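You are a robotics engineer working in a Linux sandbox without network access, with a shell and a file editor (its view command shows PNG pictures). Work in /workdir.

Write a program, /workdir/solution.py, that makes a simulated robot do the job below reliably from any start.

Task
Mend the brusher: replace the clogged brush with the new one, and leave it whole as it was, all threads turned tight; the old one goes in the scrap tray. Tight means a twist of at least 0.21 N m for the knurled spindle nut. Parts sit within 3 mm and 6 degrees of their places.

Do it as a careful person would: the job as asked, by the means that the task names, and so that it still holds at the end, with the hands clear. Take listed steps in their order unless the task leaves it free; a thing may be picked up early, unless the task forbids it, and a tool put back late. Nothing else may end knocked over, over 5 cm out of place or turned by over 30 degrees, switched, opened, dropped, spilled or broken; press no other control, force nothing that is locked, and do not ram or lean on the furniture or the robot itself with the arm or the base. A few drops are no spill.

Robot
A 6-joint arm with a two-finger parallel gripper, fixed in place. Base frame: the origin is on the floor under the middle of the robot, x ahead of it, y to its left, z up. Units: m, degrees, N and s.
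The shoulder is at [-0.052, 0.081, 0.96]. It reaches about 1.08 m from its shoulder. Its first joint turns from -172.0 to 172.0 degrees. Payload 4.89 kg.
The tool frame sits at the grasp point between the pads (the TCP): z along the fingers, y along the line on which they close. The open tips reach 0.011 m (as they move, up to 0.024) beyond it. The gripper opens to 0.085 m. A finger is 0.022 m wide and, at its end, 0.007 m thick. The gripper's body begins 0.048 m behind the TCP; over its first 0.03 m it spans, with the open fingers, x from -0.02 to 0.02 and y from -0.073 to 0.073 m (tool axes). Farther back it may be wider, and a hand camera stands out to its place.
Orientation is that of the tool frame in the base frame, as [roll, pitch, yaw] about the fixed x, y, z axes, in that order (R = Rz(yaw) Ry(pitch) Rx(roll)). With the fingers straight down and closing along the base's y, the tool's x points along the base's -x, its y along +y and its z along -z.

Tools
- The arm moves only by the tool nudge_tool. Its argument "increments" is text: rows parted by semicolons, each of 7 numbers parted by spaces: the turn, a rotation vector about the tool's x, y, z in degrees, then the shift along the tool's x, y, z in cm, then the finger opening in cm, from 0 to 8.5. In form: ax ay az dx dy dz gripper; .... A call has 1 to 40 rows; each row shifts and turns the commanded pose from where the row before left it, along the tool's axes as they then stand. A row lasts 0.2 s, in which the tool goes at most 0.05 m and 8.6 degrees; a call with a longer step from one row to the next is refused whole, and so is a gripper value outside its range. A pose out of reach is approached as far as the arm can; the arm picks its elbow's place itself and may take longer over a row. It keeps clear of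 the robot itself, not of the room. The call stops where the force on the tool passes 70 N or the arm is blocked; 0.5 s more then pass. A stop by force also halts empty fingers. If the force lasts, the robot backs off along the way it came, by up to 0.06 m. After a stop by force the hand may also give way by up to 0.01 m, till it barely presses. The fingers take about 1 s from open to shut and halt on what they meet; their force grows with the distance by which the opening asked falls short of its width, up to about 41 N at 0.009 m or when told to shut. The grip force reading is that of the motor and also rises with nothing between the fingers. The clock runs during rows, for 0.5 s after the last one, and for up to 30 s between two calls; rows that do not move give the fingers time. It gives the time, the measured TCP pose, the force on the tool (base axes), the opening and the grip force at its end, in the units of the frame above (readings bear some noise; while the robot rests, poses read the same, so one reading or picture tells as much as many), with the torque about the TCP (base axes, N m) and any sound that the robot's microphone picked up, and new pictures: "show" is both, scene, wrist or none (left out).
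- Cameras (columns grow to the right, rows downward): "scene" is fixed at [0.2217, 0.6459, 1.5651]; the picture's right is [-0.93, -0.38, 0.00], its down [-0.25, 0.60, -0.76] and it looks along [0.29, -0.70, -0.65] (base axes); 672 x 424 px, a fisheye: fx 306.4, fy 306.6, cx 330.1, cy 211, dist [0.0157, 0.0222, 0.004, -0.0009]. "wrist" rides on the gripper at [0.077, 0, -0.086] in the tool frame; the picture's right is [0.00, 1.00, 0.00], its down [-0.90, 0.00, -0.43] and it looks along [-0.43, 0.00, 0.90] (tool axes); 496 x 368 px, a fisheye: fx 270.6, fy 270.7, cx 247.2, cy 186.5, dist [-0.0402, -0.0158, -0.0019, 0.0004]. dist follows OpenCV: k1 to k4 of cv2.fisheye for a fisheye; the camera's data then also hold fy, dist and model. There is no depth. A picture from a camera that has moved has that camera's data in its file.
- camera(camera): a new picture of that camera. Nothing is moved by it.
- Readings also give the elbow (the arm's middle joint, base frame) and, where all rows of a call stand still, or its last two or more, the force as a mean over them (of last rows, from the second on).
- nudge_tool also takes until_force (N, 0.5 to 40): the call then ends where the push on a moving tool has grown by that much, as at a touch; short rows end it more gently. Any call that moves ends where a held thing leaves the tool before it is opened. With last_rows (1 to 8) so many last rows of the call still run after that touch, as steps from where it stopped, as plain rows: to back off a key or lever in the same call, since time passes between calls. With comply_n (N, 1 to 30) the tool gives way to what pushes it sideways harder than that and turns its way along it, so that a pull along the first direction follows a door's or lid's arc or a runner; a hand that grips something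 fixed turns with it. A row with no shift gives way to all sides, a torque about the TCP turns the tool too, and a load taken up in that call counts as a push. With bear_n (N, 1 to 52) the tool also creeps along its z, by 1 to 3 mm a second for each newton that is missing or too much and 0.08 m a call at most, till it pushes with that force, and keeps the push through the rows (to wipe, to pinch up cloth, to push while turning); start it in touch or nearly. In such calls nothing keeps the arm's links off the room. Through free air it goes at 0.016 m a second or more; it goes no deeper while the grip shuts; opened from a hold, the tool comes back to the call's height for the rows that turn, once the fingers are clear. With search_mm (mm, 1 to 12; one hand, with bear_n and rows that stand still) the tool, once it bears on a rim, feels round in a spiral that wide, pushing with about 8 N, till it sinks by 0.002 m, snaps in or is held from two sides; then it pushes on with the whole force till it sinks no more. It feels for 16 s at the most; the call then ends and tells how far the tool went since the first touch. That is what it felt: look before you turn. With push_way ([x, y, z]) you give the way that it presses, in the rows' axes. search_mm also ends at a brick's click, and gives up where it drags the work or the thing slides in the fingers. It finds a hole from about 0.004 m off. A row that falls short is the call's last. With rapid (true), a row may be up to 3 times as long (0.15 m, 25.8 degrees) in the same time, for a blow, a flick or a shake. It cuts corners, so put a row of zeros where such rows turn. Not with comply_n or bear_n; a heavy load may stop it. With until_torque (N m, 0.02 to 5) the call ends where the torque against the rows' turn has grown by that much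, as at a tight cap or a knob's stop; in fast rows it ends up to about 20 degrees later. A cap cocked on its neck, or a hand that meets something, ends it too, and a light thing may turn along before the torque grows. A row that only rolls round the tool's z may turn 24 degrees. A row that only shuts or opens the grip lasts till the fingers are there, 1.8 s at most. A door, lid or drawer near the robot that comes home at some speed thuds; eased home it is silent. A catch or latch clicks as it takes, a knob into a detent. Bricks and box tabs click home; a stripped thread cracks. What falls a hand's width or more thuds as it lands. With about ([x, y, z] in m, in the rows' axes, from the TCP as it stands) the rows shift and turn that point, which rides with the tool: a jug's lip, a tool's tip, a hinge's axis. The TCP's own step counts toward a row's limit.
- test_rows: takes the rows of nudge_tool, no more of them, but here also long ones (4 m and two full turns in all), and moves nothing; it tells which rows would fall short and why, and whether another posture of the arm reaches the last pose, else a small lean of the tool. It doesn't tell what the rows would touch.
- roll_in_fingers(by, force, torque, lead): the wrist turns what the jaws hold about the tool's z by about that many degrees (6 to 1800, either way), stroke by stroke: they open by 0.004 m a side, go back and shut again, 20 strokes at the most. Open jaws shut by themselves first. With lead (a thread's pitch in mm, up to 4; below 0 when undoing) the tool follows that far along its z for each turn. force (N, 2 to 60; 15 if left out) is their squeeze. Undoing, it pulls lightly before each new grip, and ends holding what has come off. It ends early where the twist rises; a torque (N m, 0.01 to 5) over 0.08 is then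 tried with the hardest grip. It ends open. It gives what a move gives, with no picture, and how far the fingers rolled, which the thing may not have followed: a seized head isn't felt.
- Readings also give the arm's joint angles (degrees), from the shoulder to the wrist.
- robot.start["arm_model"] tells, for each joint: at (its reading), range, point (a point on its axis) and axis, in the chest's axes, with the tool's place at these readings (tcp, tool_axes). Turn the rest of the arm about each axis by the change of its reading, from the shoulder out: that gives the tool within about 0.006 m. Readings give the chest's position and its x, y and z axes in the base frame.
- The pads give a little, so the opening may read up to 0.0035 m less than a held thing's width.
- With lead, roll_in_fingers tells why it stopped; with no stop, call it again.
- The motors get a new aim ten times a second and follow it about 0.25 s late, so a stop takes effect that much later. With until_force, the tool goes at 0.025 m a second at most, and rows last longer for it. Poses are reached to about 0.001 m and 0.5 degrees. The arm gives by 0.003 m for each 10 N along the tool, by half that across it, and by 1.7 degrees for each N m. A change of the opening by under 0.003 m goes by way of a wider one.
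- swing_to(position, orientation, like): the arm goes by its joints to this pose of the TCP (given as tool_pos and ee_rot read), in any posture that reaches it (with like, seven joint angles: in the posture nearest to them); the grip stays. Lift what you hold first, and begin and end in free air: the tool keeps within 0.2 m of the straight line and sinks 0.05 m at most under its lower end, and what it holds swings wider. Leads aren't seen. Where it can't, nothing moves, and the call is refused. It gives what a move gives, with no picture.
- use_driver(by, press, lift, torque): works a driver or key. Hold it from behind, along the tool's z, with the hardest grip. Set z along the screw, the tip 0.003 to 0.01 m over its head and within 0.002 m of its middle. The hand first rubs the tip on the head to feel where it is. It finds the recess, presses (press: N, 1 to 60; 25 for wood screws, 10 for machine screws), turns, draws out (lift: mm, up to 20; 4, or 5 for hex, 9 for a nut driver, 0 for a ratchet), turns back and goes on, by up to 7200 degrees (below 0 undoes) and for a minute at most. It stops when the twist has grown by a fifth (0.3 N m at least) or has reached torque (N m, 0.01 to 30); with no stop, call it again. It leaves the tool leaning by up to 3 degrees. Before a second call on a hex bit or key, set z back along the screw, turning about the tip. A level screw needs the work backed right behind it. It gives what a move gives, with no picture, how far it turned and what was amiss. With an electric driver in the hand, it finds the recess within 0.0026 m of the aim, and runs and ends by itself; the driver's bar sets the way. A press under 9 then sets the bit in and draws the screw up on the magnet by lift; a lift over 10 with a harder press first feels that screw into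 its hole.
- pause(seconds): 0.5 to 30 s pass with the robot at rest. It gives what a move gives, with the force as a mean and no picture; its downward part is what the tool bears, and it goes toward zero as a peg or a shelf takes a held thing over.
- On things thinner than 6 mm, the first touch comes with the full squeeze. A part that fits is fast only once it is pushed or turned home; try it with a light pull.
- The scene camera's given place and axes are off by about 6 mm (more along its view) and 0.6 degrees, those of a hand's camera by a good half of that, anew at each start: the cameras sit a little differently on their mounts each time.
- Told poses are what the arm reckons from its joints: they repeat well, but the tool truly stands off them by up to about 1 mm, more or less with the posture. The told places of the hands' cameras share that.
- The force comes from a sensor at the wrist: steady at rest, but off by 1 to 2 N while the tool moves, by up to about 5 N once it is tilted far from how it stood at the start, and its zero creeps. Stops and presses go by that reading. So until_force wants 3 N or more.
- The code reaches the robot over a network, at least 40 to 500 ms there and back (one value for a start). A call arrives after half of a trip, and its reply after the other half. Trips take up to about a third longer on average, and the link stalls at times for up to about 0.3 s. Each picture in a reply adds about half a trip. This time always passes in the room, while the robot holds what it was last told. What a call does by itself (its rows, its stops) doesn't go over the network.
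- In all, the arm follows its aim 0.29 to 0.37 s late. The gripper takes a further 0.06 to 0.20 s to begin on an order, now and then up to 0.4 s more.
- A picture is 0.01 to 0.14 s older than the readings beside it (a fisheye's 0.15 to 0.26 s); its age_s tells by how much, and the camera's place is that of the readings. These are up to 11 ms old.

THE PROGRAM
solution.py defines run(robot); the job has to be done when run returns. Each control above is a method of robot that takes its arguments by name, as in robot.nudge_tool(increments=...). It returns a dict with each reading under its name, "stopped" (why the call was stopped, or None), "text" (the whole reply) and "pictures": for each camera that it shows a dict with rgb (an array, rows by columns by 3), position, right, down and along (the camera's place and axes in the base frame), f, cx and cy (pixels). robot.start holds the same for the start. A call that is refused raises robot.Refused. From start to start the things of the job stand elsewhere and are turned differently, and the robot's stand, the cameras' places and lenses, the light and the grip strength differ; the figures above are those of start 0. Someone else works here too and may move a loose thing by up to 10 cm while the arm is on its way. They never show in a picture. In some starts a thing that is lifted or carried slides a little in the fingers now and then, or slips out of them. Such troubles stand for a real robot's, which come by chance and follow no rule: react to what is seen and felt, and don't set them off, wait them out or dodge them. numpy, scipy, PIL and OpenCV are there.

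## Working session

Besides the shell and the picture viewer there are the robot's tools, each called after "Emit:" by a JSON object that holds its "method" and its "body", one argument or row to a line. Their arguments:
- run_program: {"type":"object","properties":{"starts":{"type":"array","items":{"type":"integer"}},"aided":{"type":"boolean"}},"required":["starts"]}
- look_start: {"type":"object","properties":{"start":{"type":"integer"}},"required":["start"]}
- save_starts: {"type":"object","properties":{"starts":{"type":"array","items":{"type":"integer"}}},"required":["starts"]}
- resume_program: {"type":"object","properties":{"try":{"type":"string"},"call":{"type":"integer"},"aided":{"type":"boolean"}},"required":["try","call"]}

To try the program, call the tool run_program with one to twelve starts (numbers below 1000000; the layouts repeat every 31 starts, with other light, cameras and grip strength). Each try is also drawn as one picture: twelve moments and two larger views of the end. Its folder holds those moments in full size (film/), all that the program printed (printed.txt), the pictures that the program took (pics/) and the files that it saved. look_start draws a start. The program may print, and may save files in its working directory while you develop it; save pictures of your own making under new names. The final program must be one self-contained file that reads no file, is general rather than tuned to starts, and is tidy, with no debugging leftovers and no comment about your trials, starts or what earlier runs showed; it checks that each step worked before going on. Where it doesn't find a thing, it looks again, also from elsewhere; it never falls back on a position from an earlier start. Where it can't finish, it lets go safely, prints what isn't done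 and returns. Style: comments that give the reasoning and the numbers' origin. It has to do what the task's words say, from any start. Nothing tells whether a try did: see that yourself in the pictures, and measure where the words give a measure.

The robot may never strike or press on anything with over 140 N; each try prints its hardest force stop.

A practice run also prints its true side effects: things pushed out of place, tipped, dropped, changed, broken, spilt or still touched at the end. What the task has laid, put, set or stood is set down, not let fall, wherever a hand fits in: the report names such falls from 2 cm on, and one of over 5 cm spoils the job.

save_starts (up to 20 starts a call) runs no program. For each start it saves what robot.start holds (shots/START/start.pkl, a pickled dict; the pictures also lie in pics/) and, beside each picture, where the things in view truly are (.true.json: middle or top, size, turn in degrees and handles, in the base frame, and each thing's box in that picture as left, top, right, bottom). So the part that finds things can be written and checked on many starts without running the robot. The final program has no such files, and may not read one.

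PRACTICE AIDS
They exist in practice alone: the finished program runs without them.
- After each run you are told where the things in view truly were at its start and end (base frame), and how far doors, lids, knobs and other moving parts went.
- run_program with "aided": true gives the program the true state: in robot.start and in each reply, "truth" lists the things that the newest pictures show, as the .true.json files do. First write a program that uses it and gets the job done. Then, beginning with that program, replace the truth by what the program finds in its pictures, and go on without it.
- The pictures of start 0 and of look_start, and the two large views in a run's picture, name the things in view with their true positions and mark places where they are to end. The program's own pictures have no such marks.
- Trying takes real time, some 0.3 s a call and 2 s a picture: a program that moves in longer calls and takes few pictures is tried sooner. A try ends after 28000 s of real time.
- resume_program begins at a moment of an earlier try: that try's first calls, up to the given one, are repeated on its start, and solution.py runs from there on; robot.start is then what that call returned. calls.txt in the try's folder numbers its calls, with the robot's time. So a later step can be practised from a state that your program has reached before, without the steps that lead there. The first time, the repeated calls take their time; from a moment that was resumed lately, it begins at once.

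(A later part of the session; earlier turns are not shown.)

Emit:
{"method": "run_program", "body": {
  "starts": [218,224,225,226,227,228,229,230,231,232,233,234],
  "aided": false
}}

```text
start 218: the program ran to its end; ended at 782 s after 393 calls; force stops 0; side effects: none; picture: runs/036_start218/film.png
truly, at the start (base frame, m): new brush middle [0.846, 0.307, 0.752], turned 73.0 degrees; clamp flange middle [0.776, 0.423, 0.861], turned -45.0 degrees; knurled spindle nut middle [0.776, 0.423, 0.874], turned -45.0 degrees; clogged brush middle [0.776, 0.423, 0.844], turned -45.0 degrees; scrap tray top [0.689, 0.578, 0.744], turned -65.0 degrees; blue plug middle [0.352, 0.635, 0.747], turned -45.0 degrees
truly, at the end (base frame, m): new brush middle [0.776, 0.423, 0.844], turned 112.0 degrees; clamp flange middle [0.776, 0.423, 0.861], turned 163.0 degrees; knurled spindle nut middle [0.776, 0.423, 0.874], turned 44.0 degrees; clogged brush middle [0.689, 0.572, 0.756], turned -38.0 degrees; scrap tray top [0.689, 0.579, 0.744], turned -65.0 degrees; scrap tray middle [0.689, 0.579, 0.755], turned -65.0 degrees; leaflet middle [0.965, 0.661, 0.873], turned -28.0 degrees; yellow plug middle [0.408, 0.692, 0.747], turned -45.0 degrees; red plug middle [0.408, 0.748, 0.747], turned -45.0 degrees; blue plug middle [0.352, 0.635, 0.747], turned -45.0 degrees; green plug middle [0.352, 0.692, 0.747], turned -45.0 degrees
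Trying again: the clamp flange is no longer where it was.
Trying again: stopped in row 9: the held thing left the tool; the commanded pose is now the measured one.
Trying again: stopped in row 19: the held thing left the tool; the commanded pose is now the measured one.
The nut bears a twist of 0.32 N m.
Done: the new brush is fitted, the nut is tight and the clogged brush is in the tray.

start 224: the program ran to its end; ended at 534 s after 279 calls; force stops 0; side effects: none; picture: runs/036_start224/film.png
truly, at the start (base frame, m): new brush middle [0.81, 0.183, 0.752], turned -127.0 degrees; clamp flange middle [0.67, 0.458, 0.861], turned -45.0 degrees; knurled spindle nut middle [0.67, 0.458, 0.874], turned -45.0 degrees; clogged brush middle [0.67, 0.458, 0.844], turned -45.0 degrees; scrap tray top [0.522, 0.568, 0.744], turned -65.0 degrees
truly, at the end (base frame, m): new brush middle [0.67, 0.459, 0.844], turned -105.0 degrees; clamp flange middle [0.67, 0.459, 0.861], turned -32.0 degrees; knurled spindle nut middle [0.67, 0.458, 0.874], turned -26.0 degrees; clogged brush middle [0.522, 0.568, 0.756], turned -32.0 degrees; scrap tray top [0.522, 0.568, 0.744], turned -65.0 degrees; scrap tray middle [0.522, 0.568, 0.755], turned -65.0 degrees; leaflet middle [0.775, 0.692, 0.873], turned -38.0 degrees; yellow plug middle [0.302, 0.727, 0.747], turned -45.0 degrees; blue plug middle [0.246, 0.671, 0.747], turned -45.0 degrees; red plug middle [0.302, 0.784, 0.747], turned -45.0 degrees; green plug middle [0.246, 0.727, 0.747], turned -45.0 degrees
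The nut bears a twist of 0.36 N m.
Done: the new brush is fitted, the nut is tight and the clogged brush is in the tray.

start 225: the program ran to its end; ended at 583 s after 265 calls; force stops 0; side effects: none; picture: runs/036_start225/film.png
truly, at the start (base frame, m): new brush middle [0.673, 0.312, 0.752], turned -21.0 degrees; clamp flange middle [0.6, 0.458, 0.861], turned -45.0 degrees; knurled spindle nut middle [0.6, 0.458, 0.874], turned -45.0 degrees; clogged brush middle [0.6, 0.458, 0.844], turned -45.0 degrees; scrap tray top [0.409, 0.598, 0.744], turned -76.0 degrees
truly, at the end (base frame, m): new brush middle [0.6, 0.459, 0.844], turned -7.0 degrees; clamp flange middle [0.6, 0.459, 0.861], turned 15.0 degrees; knurled spindle nut middle [0.6, 0.458, 0.874], turned -35.0 degrees; clogged brush middle [0.408, 0.595, 0.756], turned -25.0 degrees; scrap tray top [0.409, 0.598, 0.744], turned -76.0 degrees; scrap tray middle [0.409, 0.598, 0.755], turned -76.0 degrees; yellow plug middle [0.232, 0.727, 0.747], turned -45.0 degrees; blue plug middle [0.175, 0.671, 0.747], turned -45.0 degrees; red plug middle [0.232, 0.784, 0.747], turned -45.0 degrees; green plug middle [0.175, 0.727, 0.747], turned -45.0 degrees; leaflet middle [0.758, 0.715, 0.873], turned -51.0 degrees
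The nut bears a twist of 0.32 N m.
Done: the new brush is fitted, the nut is tight and the clogged brush is in the tray.

start 226: the program ran to its end; ended at 577 s after 306 calls; force stops 0; side effects: none; picture: runs/036_start226/film.png
truly, at the start (base frame, m): new brush middle [0.85, -0.473, 0.752], turned -126.0 degrees; clamp flange middle [0.898, -0.2, 0.861], turned -90.0 degrees; knurled spindle nut middle [0.898, -0.2, 0.874], turned -90.0 degrees; clogged brush middle [0.898, -0.2, 0.844], turned -90.0 degrees; scrap tray top [0.932, -0.019, 0.744], turned -127.0 degrees
truly, at the end (base frame, m): new brush middle [0.898, -0.2, 0.844], turned -110.0 degrees; clamp flange middle [0.898, -0.2, 0.861], turned -47.0 degrees; knurled spindle nut middle [0.898, -0.2, 0.874], turned -51.0 degrees; clogged brush middle [0.933, -0.019, 0.756], turned -79.0 degrees; scrap tray top [0.932, -0.019, 0.744], turned -127.0 degrees; scrap tray middle [0.932, -0.019, 0.755], turned -127.0 degrees; leaflet middle [1.188, -0.069, 0.873], turned -77.0 degrees; yellow plug middle [0.828, 0.25, 0.747], turned -90.0 degrees; red plug middle [0.868, 0.29, 0.747], turned -90.0 degrees; blue plug middle [0.748, 0.25, 0.747], turned -90.0 degrees; green plug middle [0.788, 0.29, 0.747], turned -90.0 degrees
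The nut bears a twist of 0.37 N m.
Done: the new brush is fitted, the nut is tight and the clogged brush is in the tray.

start 227: the program ran to its end; ended at 542 s after 271 calls; force stops 0; side effects: none; picture: runs/036_start227/film.png
truly, at the start (base frame, m): new brush middle [0.75, 0.301, 0.752], turned 112.0 degrees; clamp flange middle [0.776, 0.423, 0.861], turned -45.0 degrees; knurled spindle nut middle [0.776, 0.423, 0.874], turned -45.0 degrees; clogged brush middle [0.776, 0.423, 0.844], turned -45.0 degrees; scrap tray top [0.636, 0.513, 0.744], turned -25.0 degrees; blue plug middle [0.352, 0.635, 0.747], turned -45.0 degrees
truly, at the end (base frame, m): new brush middle [0.776, 0.423, 0.844], turned 90.0 degrees; clamp flange middle [0.776, 0.423, 0.861], turned -31.0 degrees; knurled spindle nut middle [0.776, 0.423, 0.874], turned -15.0 degrees; clogged brush middle [0.637, 0.512, 0.756], turned -40.0 degrees; scrap tray top [0.636, 0.513, 0.744], turned -25.0 degrees; scrap tray middle [0.636, 0.513, 0.755], turned -25.0 degrees; yellow plug middle [0.409, 0.692, 0.747], turned -45.0 degrees; leaflet middle [0.965, 0.621, 0.873], turned -62.0 degrees; blue plug middle [0.352, 0.635, 0.747], turned -45.0 degrees; red plug middle [0.409, 0.748, 0.747], turned -45.0 degrees; green plug middle [0.352, 0.692, 0.747], turned -45.0 degrees
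The nut bears a twist of 0.31 N m.
Done: the new brush is fitted, the nut is tight and the clogged brush is in the tray.

start 228: the program ran to its end; ended at 547 s after 293 calls; force stops 0; side effects: none; picture: runs/036_start228/film.png
truly, at the start (base frame, m): new brush middle [0.836, 0.317, 0.752], turned 123.0 degrees; clamp flange middle [0.706, 0.494, 0.861], turned -45.0 degrees; knurled spindle nut middle [0.706, 0.494, 0.874], turned -45.0 degrees; clogged brush middle [0.706, 0.494, 0.844], turned -45.0 degrees; scrap tray top [0.518, 0.618, 0.744], turned -14.0 degrees
truly, at the end (base frame, m): new brush middle [0.706, 0.494, 0.844], turned 137.0 degrees; clamp flange middle [0.706, 0.493, 0.861], turned -46.0 degrees; knurled spindle nut middle [0.706, 0.494, 0.874], turned -115.0 degrees; clogged brush middle [0.518, 0.619, 0.756], turned -29.0 degrees; scrap tray top [0.518, 0.618, 0.744], turned -14.0 degrees; scrap tray middle [0.518, 0.618, 0.755], turned -14.0 degrees; yellow plug middle [0.338, 0.762, 0.747], turned -45.0 degrees; blue plug middle [0.281, 0.706, 0.747], turned -45.0 degrees; red plug middle [0.338, 0.819, 0.747], turned -45.0 degrees; green plug middle [0.281, 0.762, 0.747], turned -45.0 degrees
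The nut bears a twist of 0.40 N m.
Done: the new brush is fitted, the nut is tight and the clogged brush is in the tray.

start 229: the program ran to its end; ended at 666 s after 297 calls; force stops 0; side effects: none; picture: runs/036_start229/film.png
truly, at the start (base frame, m): new brush middle [0.757, 0.305, 0.752], turned -101.0 degrees; knurled spindle nut middle [0.706, 0.423, 0.874], turned -45.0 degrees; clogged brush middle [0.706, 0.423, 0.844], turned -45.0 degrees; scrap tray top [0.571, 0.481, 0.744], turned -46.0 degrees
truly, at the end (base frame, m): new brush middle [0.705, 0.423, 0.844], turned -48.0 degrees; clamp flange middle [0.705, 0.423, 0.861], turned -37.0 degrees; knurled spindle nut middle [0.706, 0.423, 0.874], turned -37.0 degrees; clogged brush middle [0.567, 0.481, 0.756], turned -36.0 degrees; scrap tray top [0.571, 0.481, 0.744], turned -46.0 degrees; scrap tray middle [0.571, 0.481, 0.755], turned -46.0 degrees; yellow plug middle [0.338, 0.692, 0.747], turned -45.0 degrees; blue plug middle [0.281, 0.635, 0.747], turned -45.0 degrees; leaflet middle [0.935, 0.467, 0.873], turned -57.0 degrees; red plug middle [0.338, 0.748, 0.747], turned -45.0 degrees; green plug middle [0.281, 0.692, 0.747], turned -45.0 degrees
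The nut bears a twist of 0.37 N m.
Done: the new brush is fitted, the nut is tight and the clogged brush is in the tray.

start 230: the program ran to its end; ended at 671 s after 312 calls; force stops 0; side effects: none; picture: runs/036_start230/film.png
truly, at the start (base frame, m): new brush middle [0.866, 0.183, 0.752], turned -28.0 degrees; clamp flange middle [0.706, 0.423, 0.861], turned -45.0 degrees; knurled spindle nut middle [0.706, 0.423, 0.874], turned -45.0 degrees; clogged brush middle [0.706, 0.423, 0.844], turned -45.0 degrees; scrap tray top [0.58, 0.568, 0.744], turned -65.0 degrees
truly, at the end (base frame, m): new brush middle [0.706, 0.423, 0.844], turned -15.0 degrees; clamp flange middle [0.705, 0.423, 0.861], turned -32.0 degrees; knurled spindle nut middle [0.706, 0.423, 0.874], turned -22.0 degrees; clogged brush middle [0.578, 0.564, 0.756], turned -31.0 degrees; scrap tray top [0.58, 0.568, 0.744], turned -65.0 degrees; scrap tray middle [0.58, 0.568, 0.755], turned -65.0 degrees; leaflet middle [0.861, 0.671, 0.873], turned -59.0 degrees; yellow plug middle [0.338, 0.692, 0.747], turned -45.0 degrees; red plug middle [0.338, 0.748, 0.747], turned -45.0 degrees; blue plug middle [0.281, 0.635, 0.747], turned -45.0 degrees; green plug middle [0.281, 0.692, 0.747], turned -45.0 degrees
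Trying again: stopped in row 11: the held thing left the tool; the commanded pose is now the measured one.
The nut bears a twist of 0.33 N m.
Done: the new brush is fitted, the nut is tight and the clogged brush is in the tray.

start 231: the program ran to its end; ended at 675 s after 306 calls; force stops 0; side effects: none; picture: runs/036_start231/film.png
truly, at the start (base frame, m): new brush middle [0.921, 0.241, 0.752], turned 179.0 degrees; clamp flange middle [0.776, 0.352, 0.861], turned -45.0 degrees; knurled spindle nut middle [0.776, 0.352, 0.874], turned -45.0 degrees; clogged brush middle [0.776, 0.352, 0.844], turned -45.0 degrees; scrap tray top [0.588, 0.482, 0.744], turned -38.0 degrees; scrap tray middle [0.588, 0.482, 0.755], turned -38.0 degrees; blue plug middle [0.352, 0.564, 0.747], turned -45.0 degrees; yellow plug middle [0.409, 0.621, 0.747], turned -45.0 degrees; green plug middle [0.352, 0.621, 0.747], turned -45.0 degrees; red plug middle [0.409, 0.678, 0.747], turned -45.0 degrees
truly, at the end (base frame, m): new brush middle [0.776, 0.353, 0.844], turned -172.0 degrees; clamp flange middle [0.776, 0.352, 0.861], turned -38.0 degrees; knurled spindle nut middle [0.776, 0.352, 0.874], turned -9.0 degrees; clogged brush middle [0.585, 0.482, 0.756], turned -30.0 degrees; scrap tray top [0.588, 0.482, 0.744], turned -38.0 degrees; scrap tray middle [0.588, 0.482, 0.755], turned -38.0 degrees; yellow plug middle [0.409, 0.621, 0.747], turned -45.0 degrees; blue plug middle [0.352, 0.564, 0.747], turned -45.0 degrees; red plug middle [0.409, 0.678, 0.747], turned -45.0 degrees; green plug middle [0.352, 0.621, 0.747], turned -45.0 degrees; leaflet middle [0.926, 0.628, 0.873], turned -54.0 degrees
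The nut bears a twist of 0.36 N m.
Done: the new brush is fitted, the nut is tight and the clogged brush is in the tray.

start 232: the program ran to its end; ended at 701 s after 327 calls; force stops 0; side effects: none; picture: runs/036_start232/film.png
truly, at the start (base frame, m): new brush middle [0.804, 0.441, 0.752], turned 41.0 degrees; clamp flange middle [0.705, 0.565, 0.861], turned -45.0 degrees; knurled spindle nut middle [0.705, 0.565, 0.874], turned -45.0 degrees; clogged brush middle [0.705, 0.565, 0.844], turned -45.0 degrees; scrap tray top [0.508, 0.662, 0.744], turned -35.0 degrees
truly, at the end (base frame, m): new brush middle [0.706, 0.565, 0.844], turned 50.0 degrees; clamp flange middle [0.706, 0.565, 0.861], turned -44.0 degrees; knurled spindle nut middle [0.705, 0.565, 0.874], turned -41.0 degrees; clogged brush middle [0.51, 0.662, 0.756], turned -30.0 degrees; scrap tray top [0.508, 0.662, 0.744], turned -35.0 degrees; scrap tray middle [0.508, 0.662, 0.755], turned -35.0 degrees; yellow plug middle [0.337, 0.833, 0.747], turned -45.0 degrees; blue plug middle [0.281, 0.777, 0.747], turned -45.0 degrees; red plug middle [0.337, 0.89, 0.747], turned -45.0 degrees; green plug middle [0.281, 0.833, 0.747], turned -45.0 degrees; leaflet middle [0.884, 0.735, 0.873], turned -42.0 degrees
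Trying again: the spindle nut is no longer where it was.
The nut bears a twist of 0.35 N m.
Done: the new brush is fitted, the nut is tight and the clogged brush is in the tray.

start 233: the program ran to its end; ended at 630 s after 310 calls; force stops 0; side effects: none; picture: runs/036_start233/film.png
truly, at the start (base frame, m): new brush middle [0.817, 0.497, 0.752], turned 87.0 degrees; clamp flange middle [0.67, 0.458, 0.861], turned -45.0 degrees; knurled spindle nut middle [0.67, 0.458, 0.874], turned -45.0 degrees; clogged brush middle [0.67, 0.458, 0.844], turned -45.0 degrees; scrap tray top [0.507, 0.506, 0.744], turned -20.0 degrees
truly, at the end (base frame, m): new brush middle [0.67, 0.458, 0.844], turned 103.0 degrees; clamp flange middle [0.67, 0.458, 0.861], turned -27.0 degrees; knurled spindle nut middle [0.67, 0.458, 0.874], turned -24.0 degrees; clogged brush middle [0.507, 0.506, 0.756], turned -34.0 degrees; scrap tray top [0.507, 0.506, 0.744], turned -20.0 degrees; scrap tray middle [0.507, 0.506, 0.755], turned -20.0 degrees; yellow plug middle [0.302, 0.727, 0.747], turned -45.0 degrees; blue plug middle [0.246, 0.671, 0.747], turned -45.0 degrees; green plug middle [0.246, 0.727, 0.747], turned -45.0 degrees; red plug middle [0.302, 0.784, 0.747], turned -45.0 degrees
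Trying again: the clamp flange is no longer where it was.
The nut bears a twist of 0.36 N m.
Done: the new brush is fitted, the nut is tight and the clogged brush is in the tray.

start 234: the program ran to its end; ended at 559 s after 281 calls; force stops 0; side effects: none; picture: runs/036_start234/film.png
truly, at the start (base frame, m): new brush middle [0.775, 0.282, 0.752], turned 34.0 degrees; clamp flange middle [0.6, 0.458, 0.861], turned -45.0 degrees; knurled spindle nut middle [0.6, 0.458, 0.874], turned -45.0 degrees; clogged brush middle [0.6, 0.458, 0.844], turned -45.0 degrees; scrap tray top [0.405, 0.554, 0.744], turned -75.0 degrees; scrap tray middle [0.405, 0.554, 0.755], turned -75.0 degrees
truly, at the end (base frame, m): new brush middle [0.6, 0.459, 0.844], turned 51.0 degrees; clamp flange middle [0.599, 0.458, 0.861], turned -32.0 degrees; knurled spindle nut middle [0.6, 0.458, 0.874], turned -25.0 degrees; clogged brush middle [0.404, 0.551, 0.756], turned -28.0 degrees; scrap tray top [0.405, 0.554, 0.744], turned -75.0 degrees; scrap tray middle [0.405, 0.554, 0.755], turned -75.0 degrees; yellow plug middle [0.232, 0.727, 0.747], turned -45.0 degrees; blue plug middle [0.175, 0.671, 0.747], turned -45.0 degrees; green plug middle [0.175, 0.727, 0.747], turned -45.0 degrees; red plug middle [0.232, 0.784, 0.747], turned -45.0 degrees; leaflet middle [0.833, 0.635, 0.873], turned -52.0 degrees
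The nut bears a twist of 0.36 N m.
Done: the new brush is fitted, the nut is tight and the clogged brush is in the tray.
```

```bash
cd /workdir && python3 - <<'E'
from PIL import Image, ImageDraw
import glob
ids=[218,224,225,226,227,228,229,230,231,232,233,234]
W,H=496,368
im=Image.new('RGB',(W*4,H*3))
for k,i in enumerate(ids):
    fs=sorted(glob.glob(f'runs/036_start{i}/pics/*_wrist.png'))
    p=Image.open(fs[-1]).convert('RGB').resize((W,H))
    ImageDraw.Draw(p).text((4,4),str(i),fill=(255,255,0))
    im.paste(p,((k%4)*W,(k//4)*H))
im.save('/tmp/ends036.png')
E
md5sum solution.py runs/036_start234/solution.py; awk 'length>125' solution.py | wc -l; python3 -m pyflakes solution.py 2>&1 | head
```

```text
aa467eca510460f7f290cf27a811f4d7  solution.py
aa467eca510460f7f290cf27a811f4d7  runs/036_start234/solution.py
0
python3.13: No module named pyflakes
```

View /tmp/ends036.png

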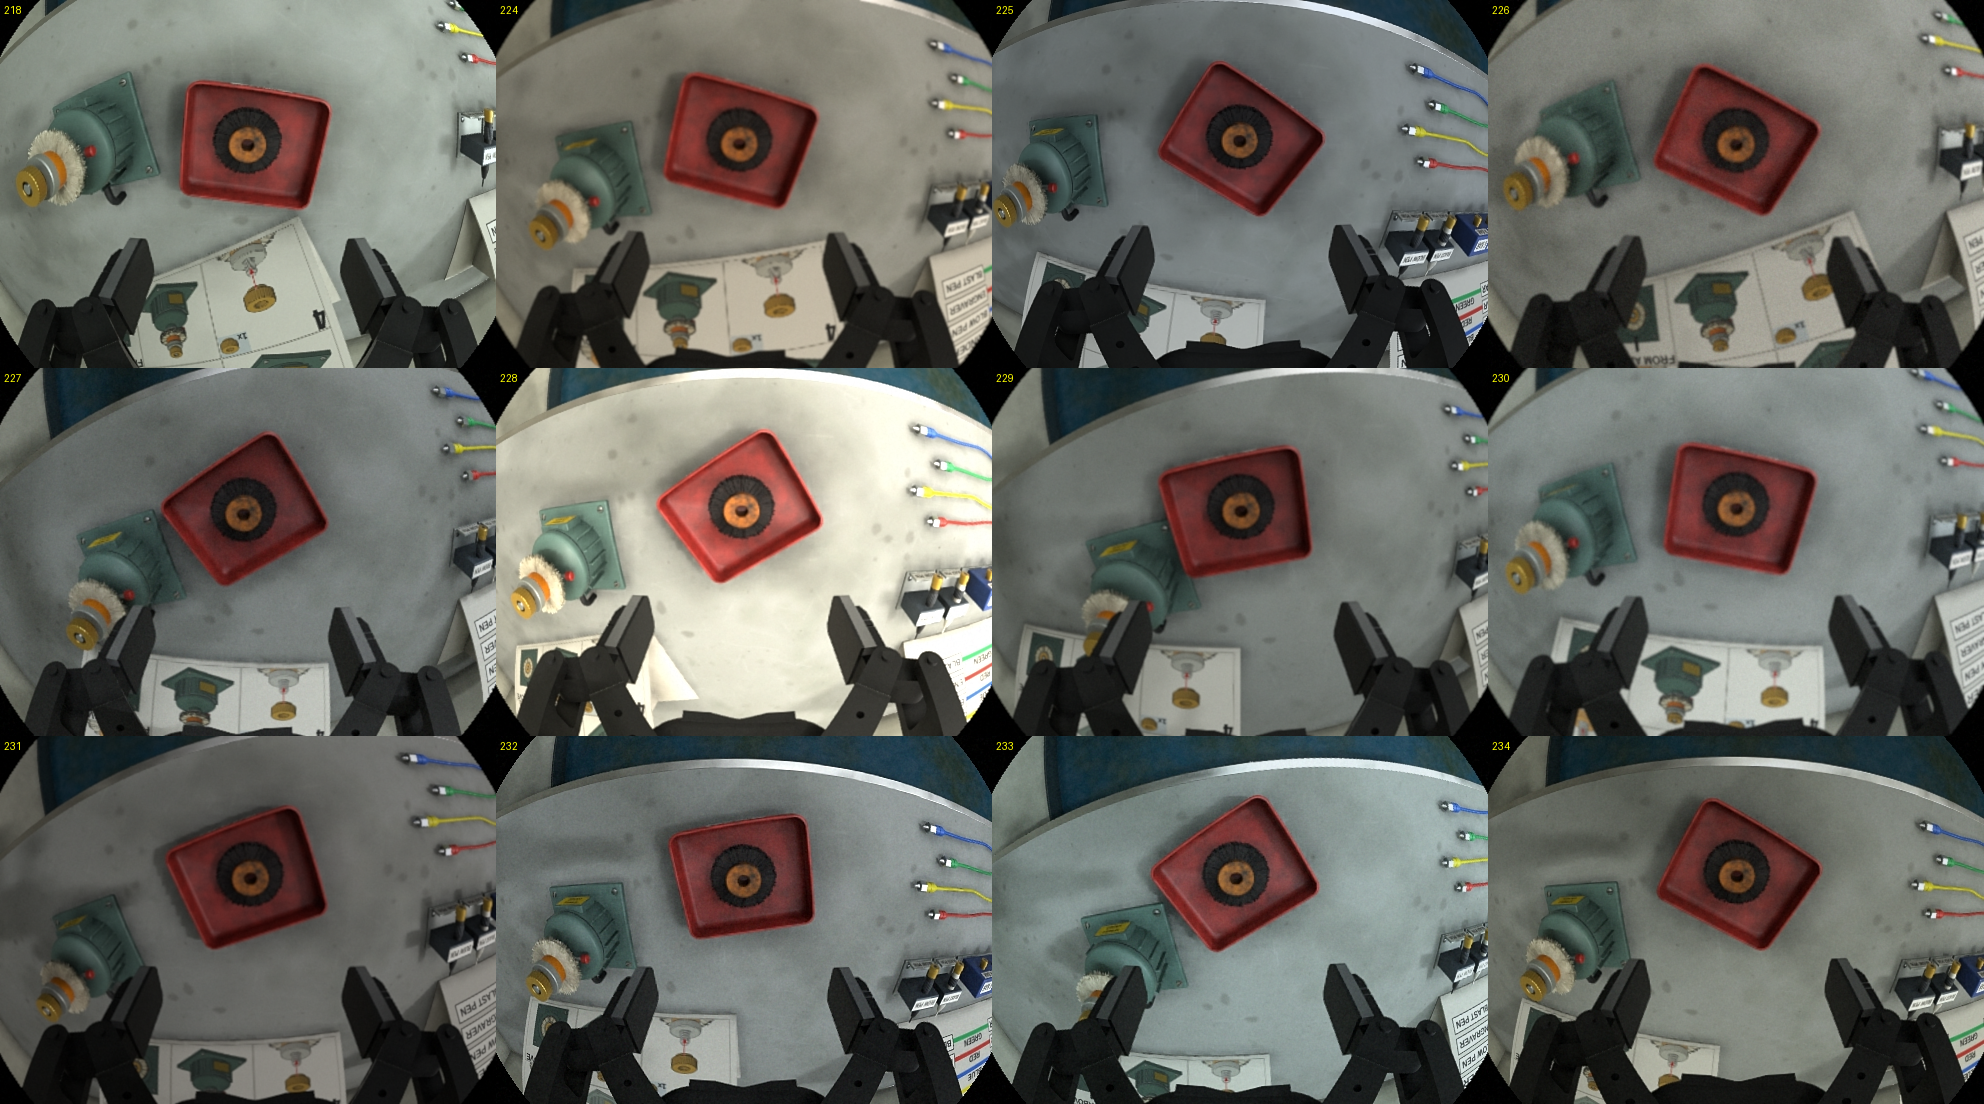

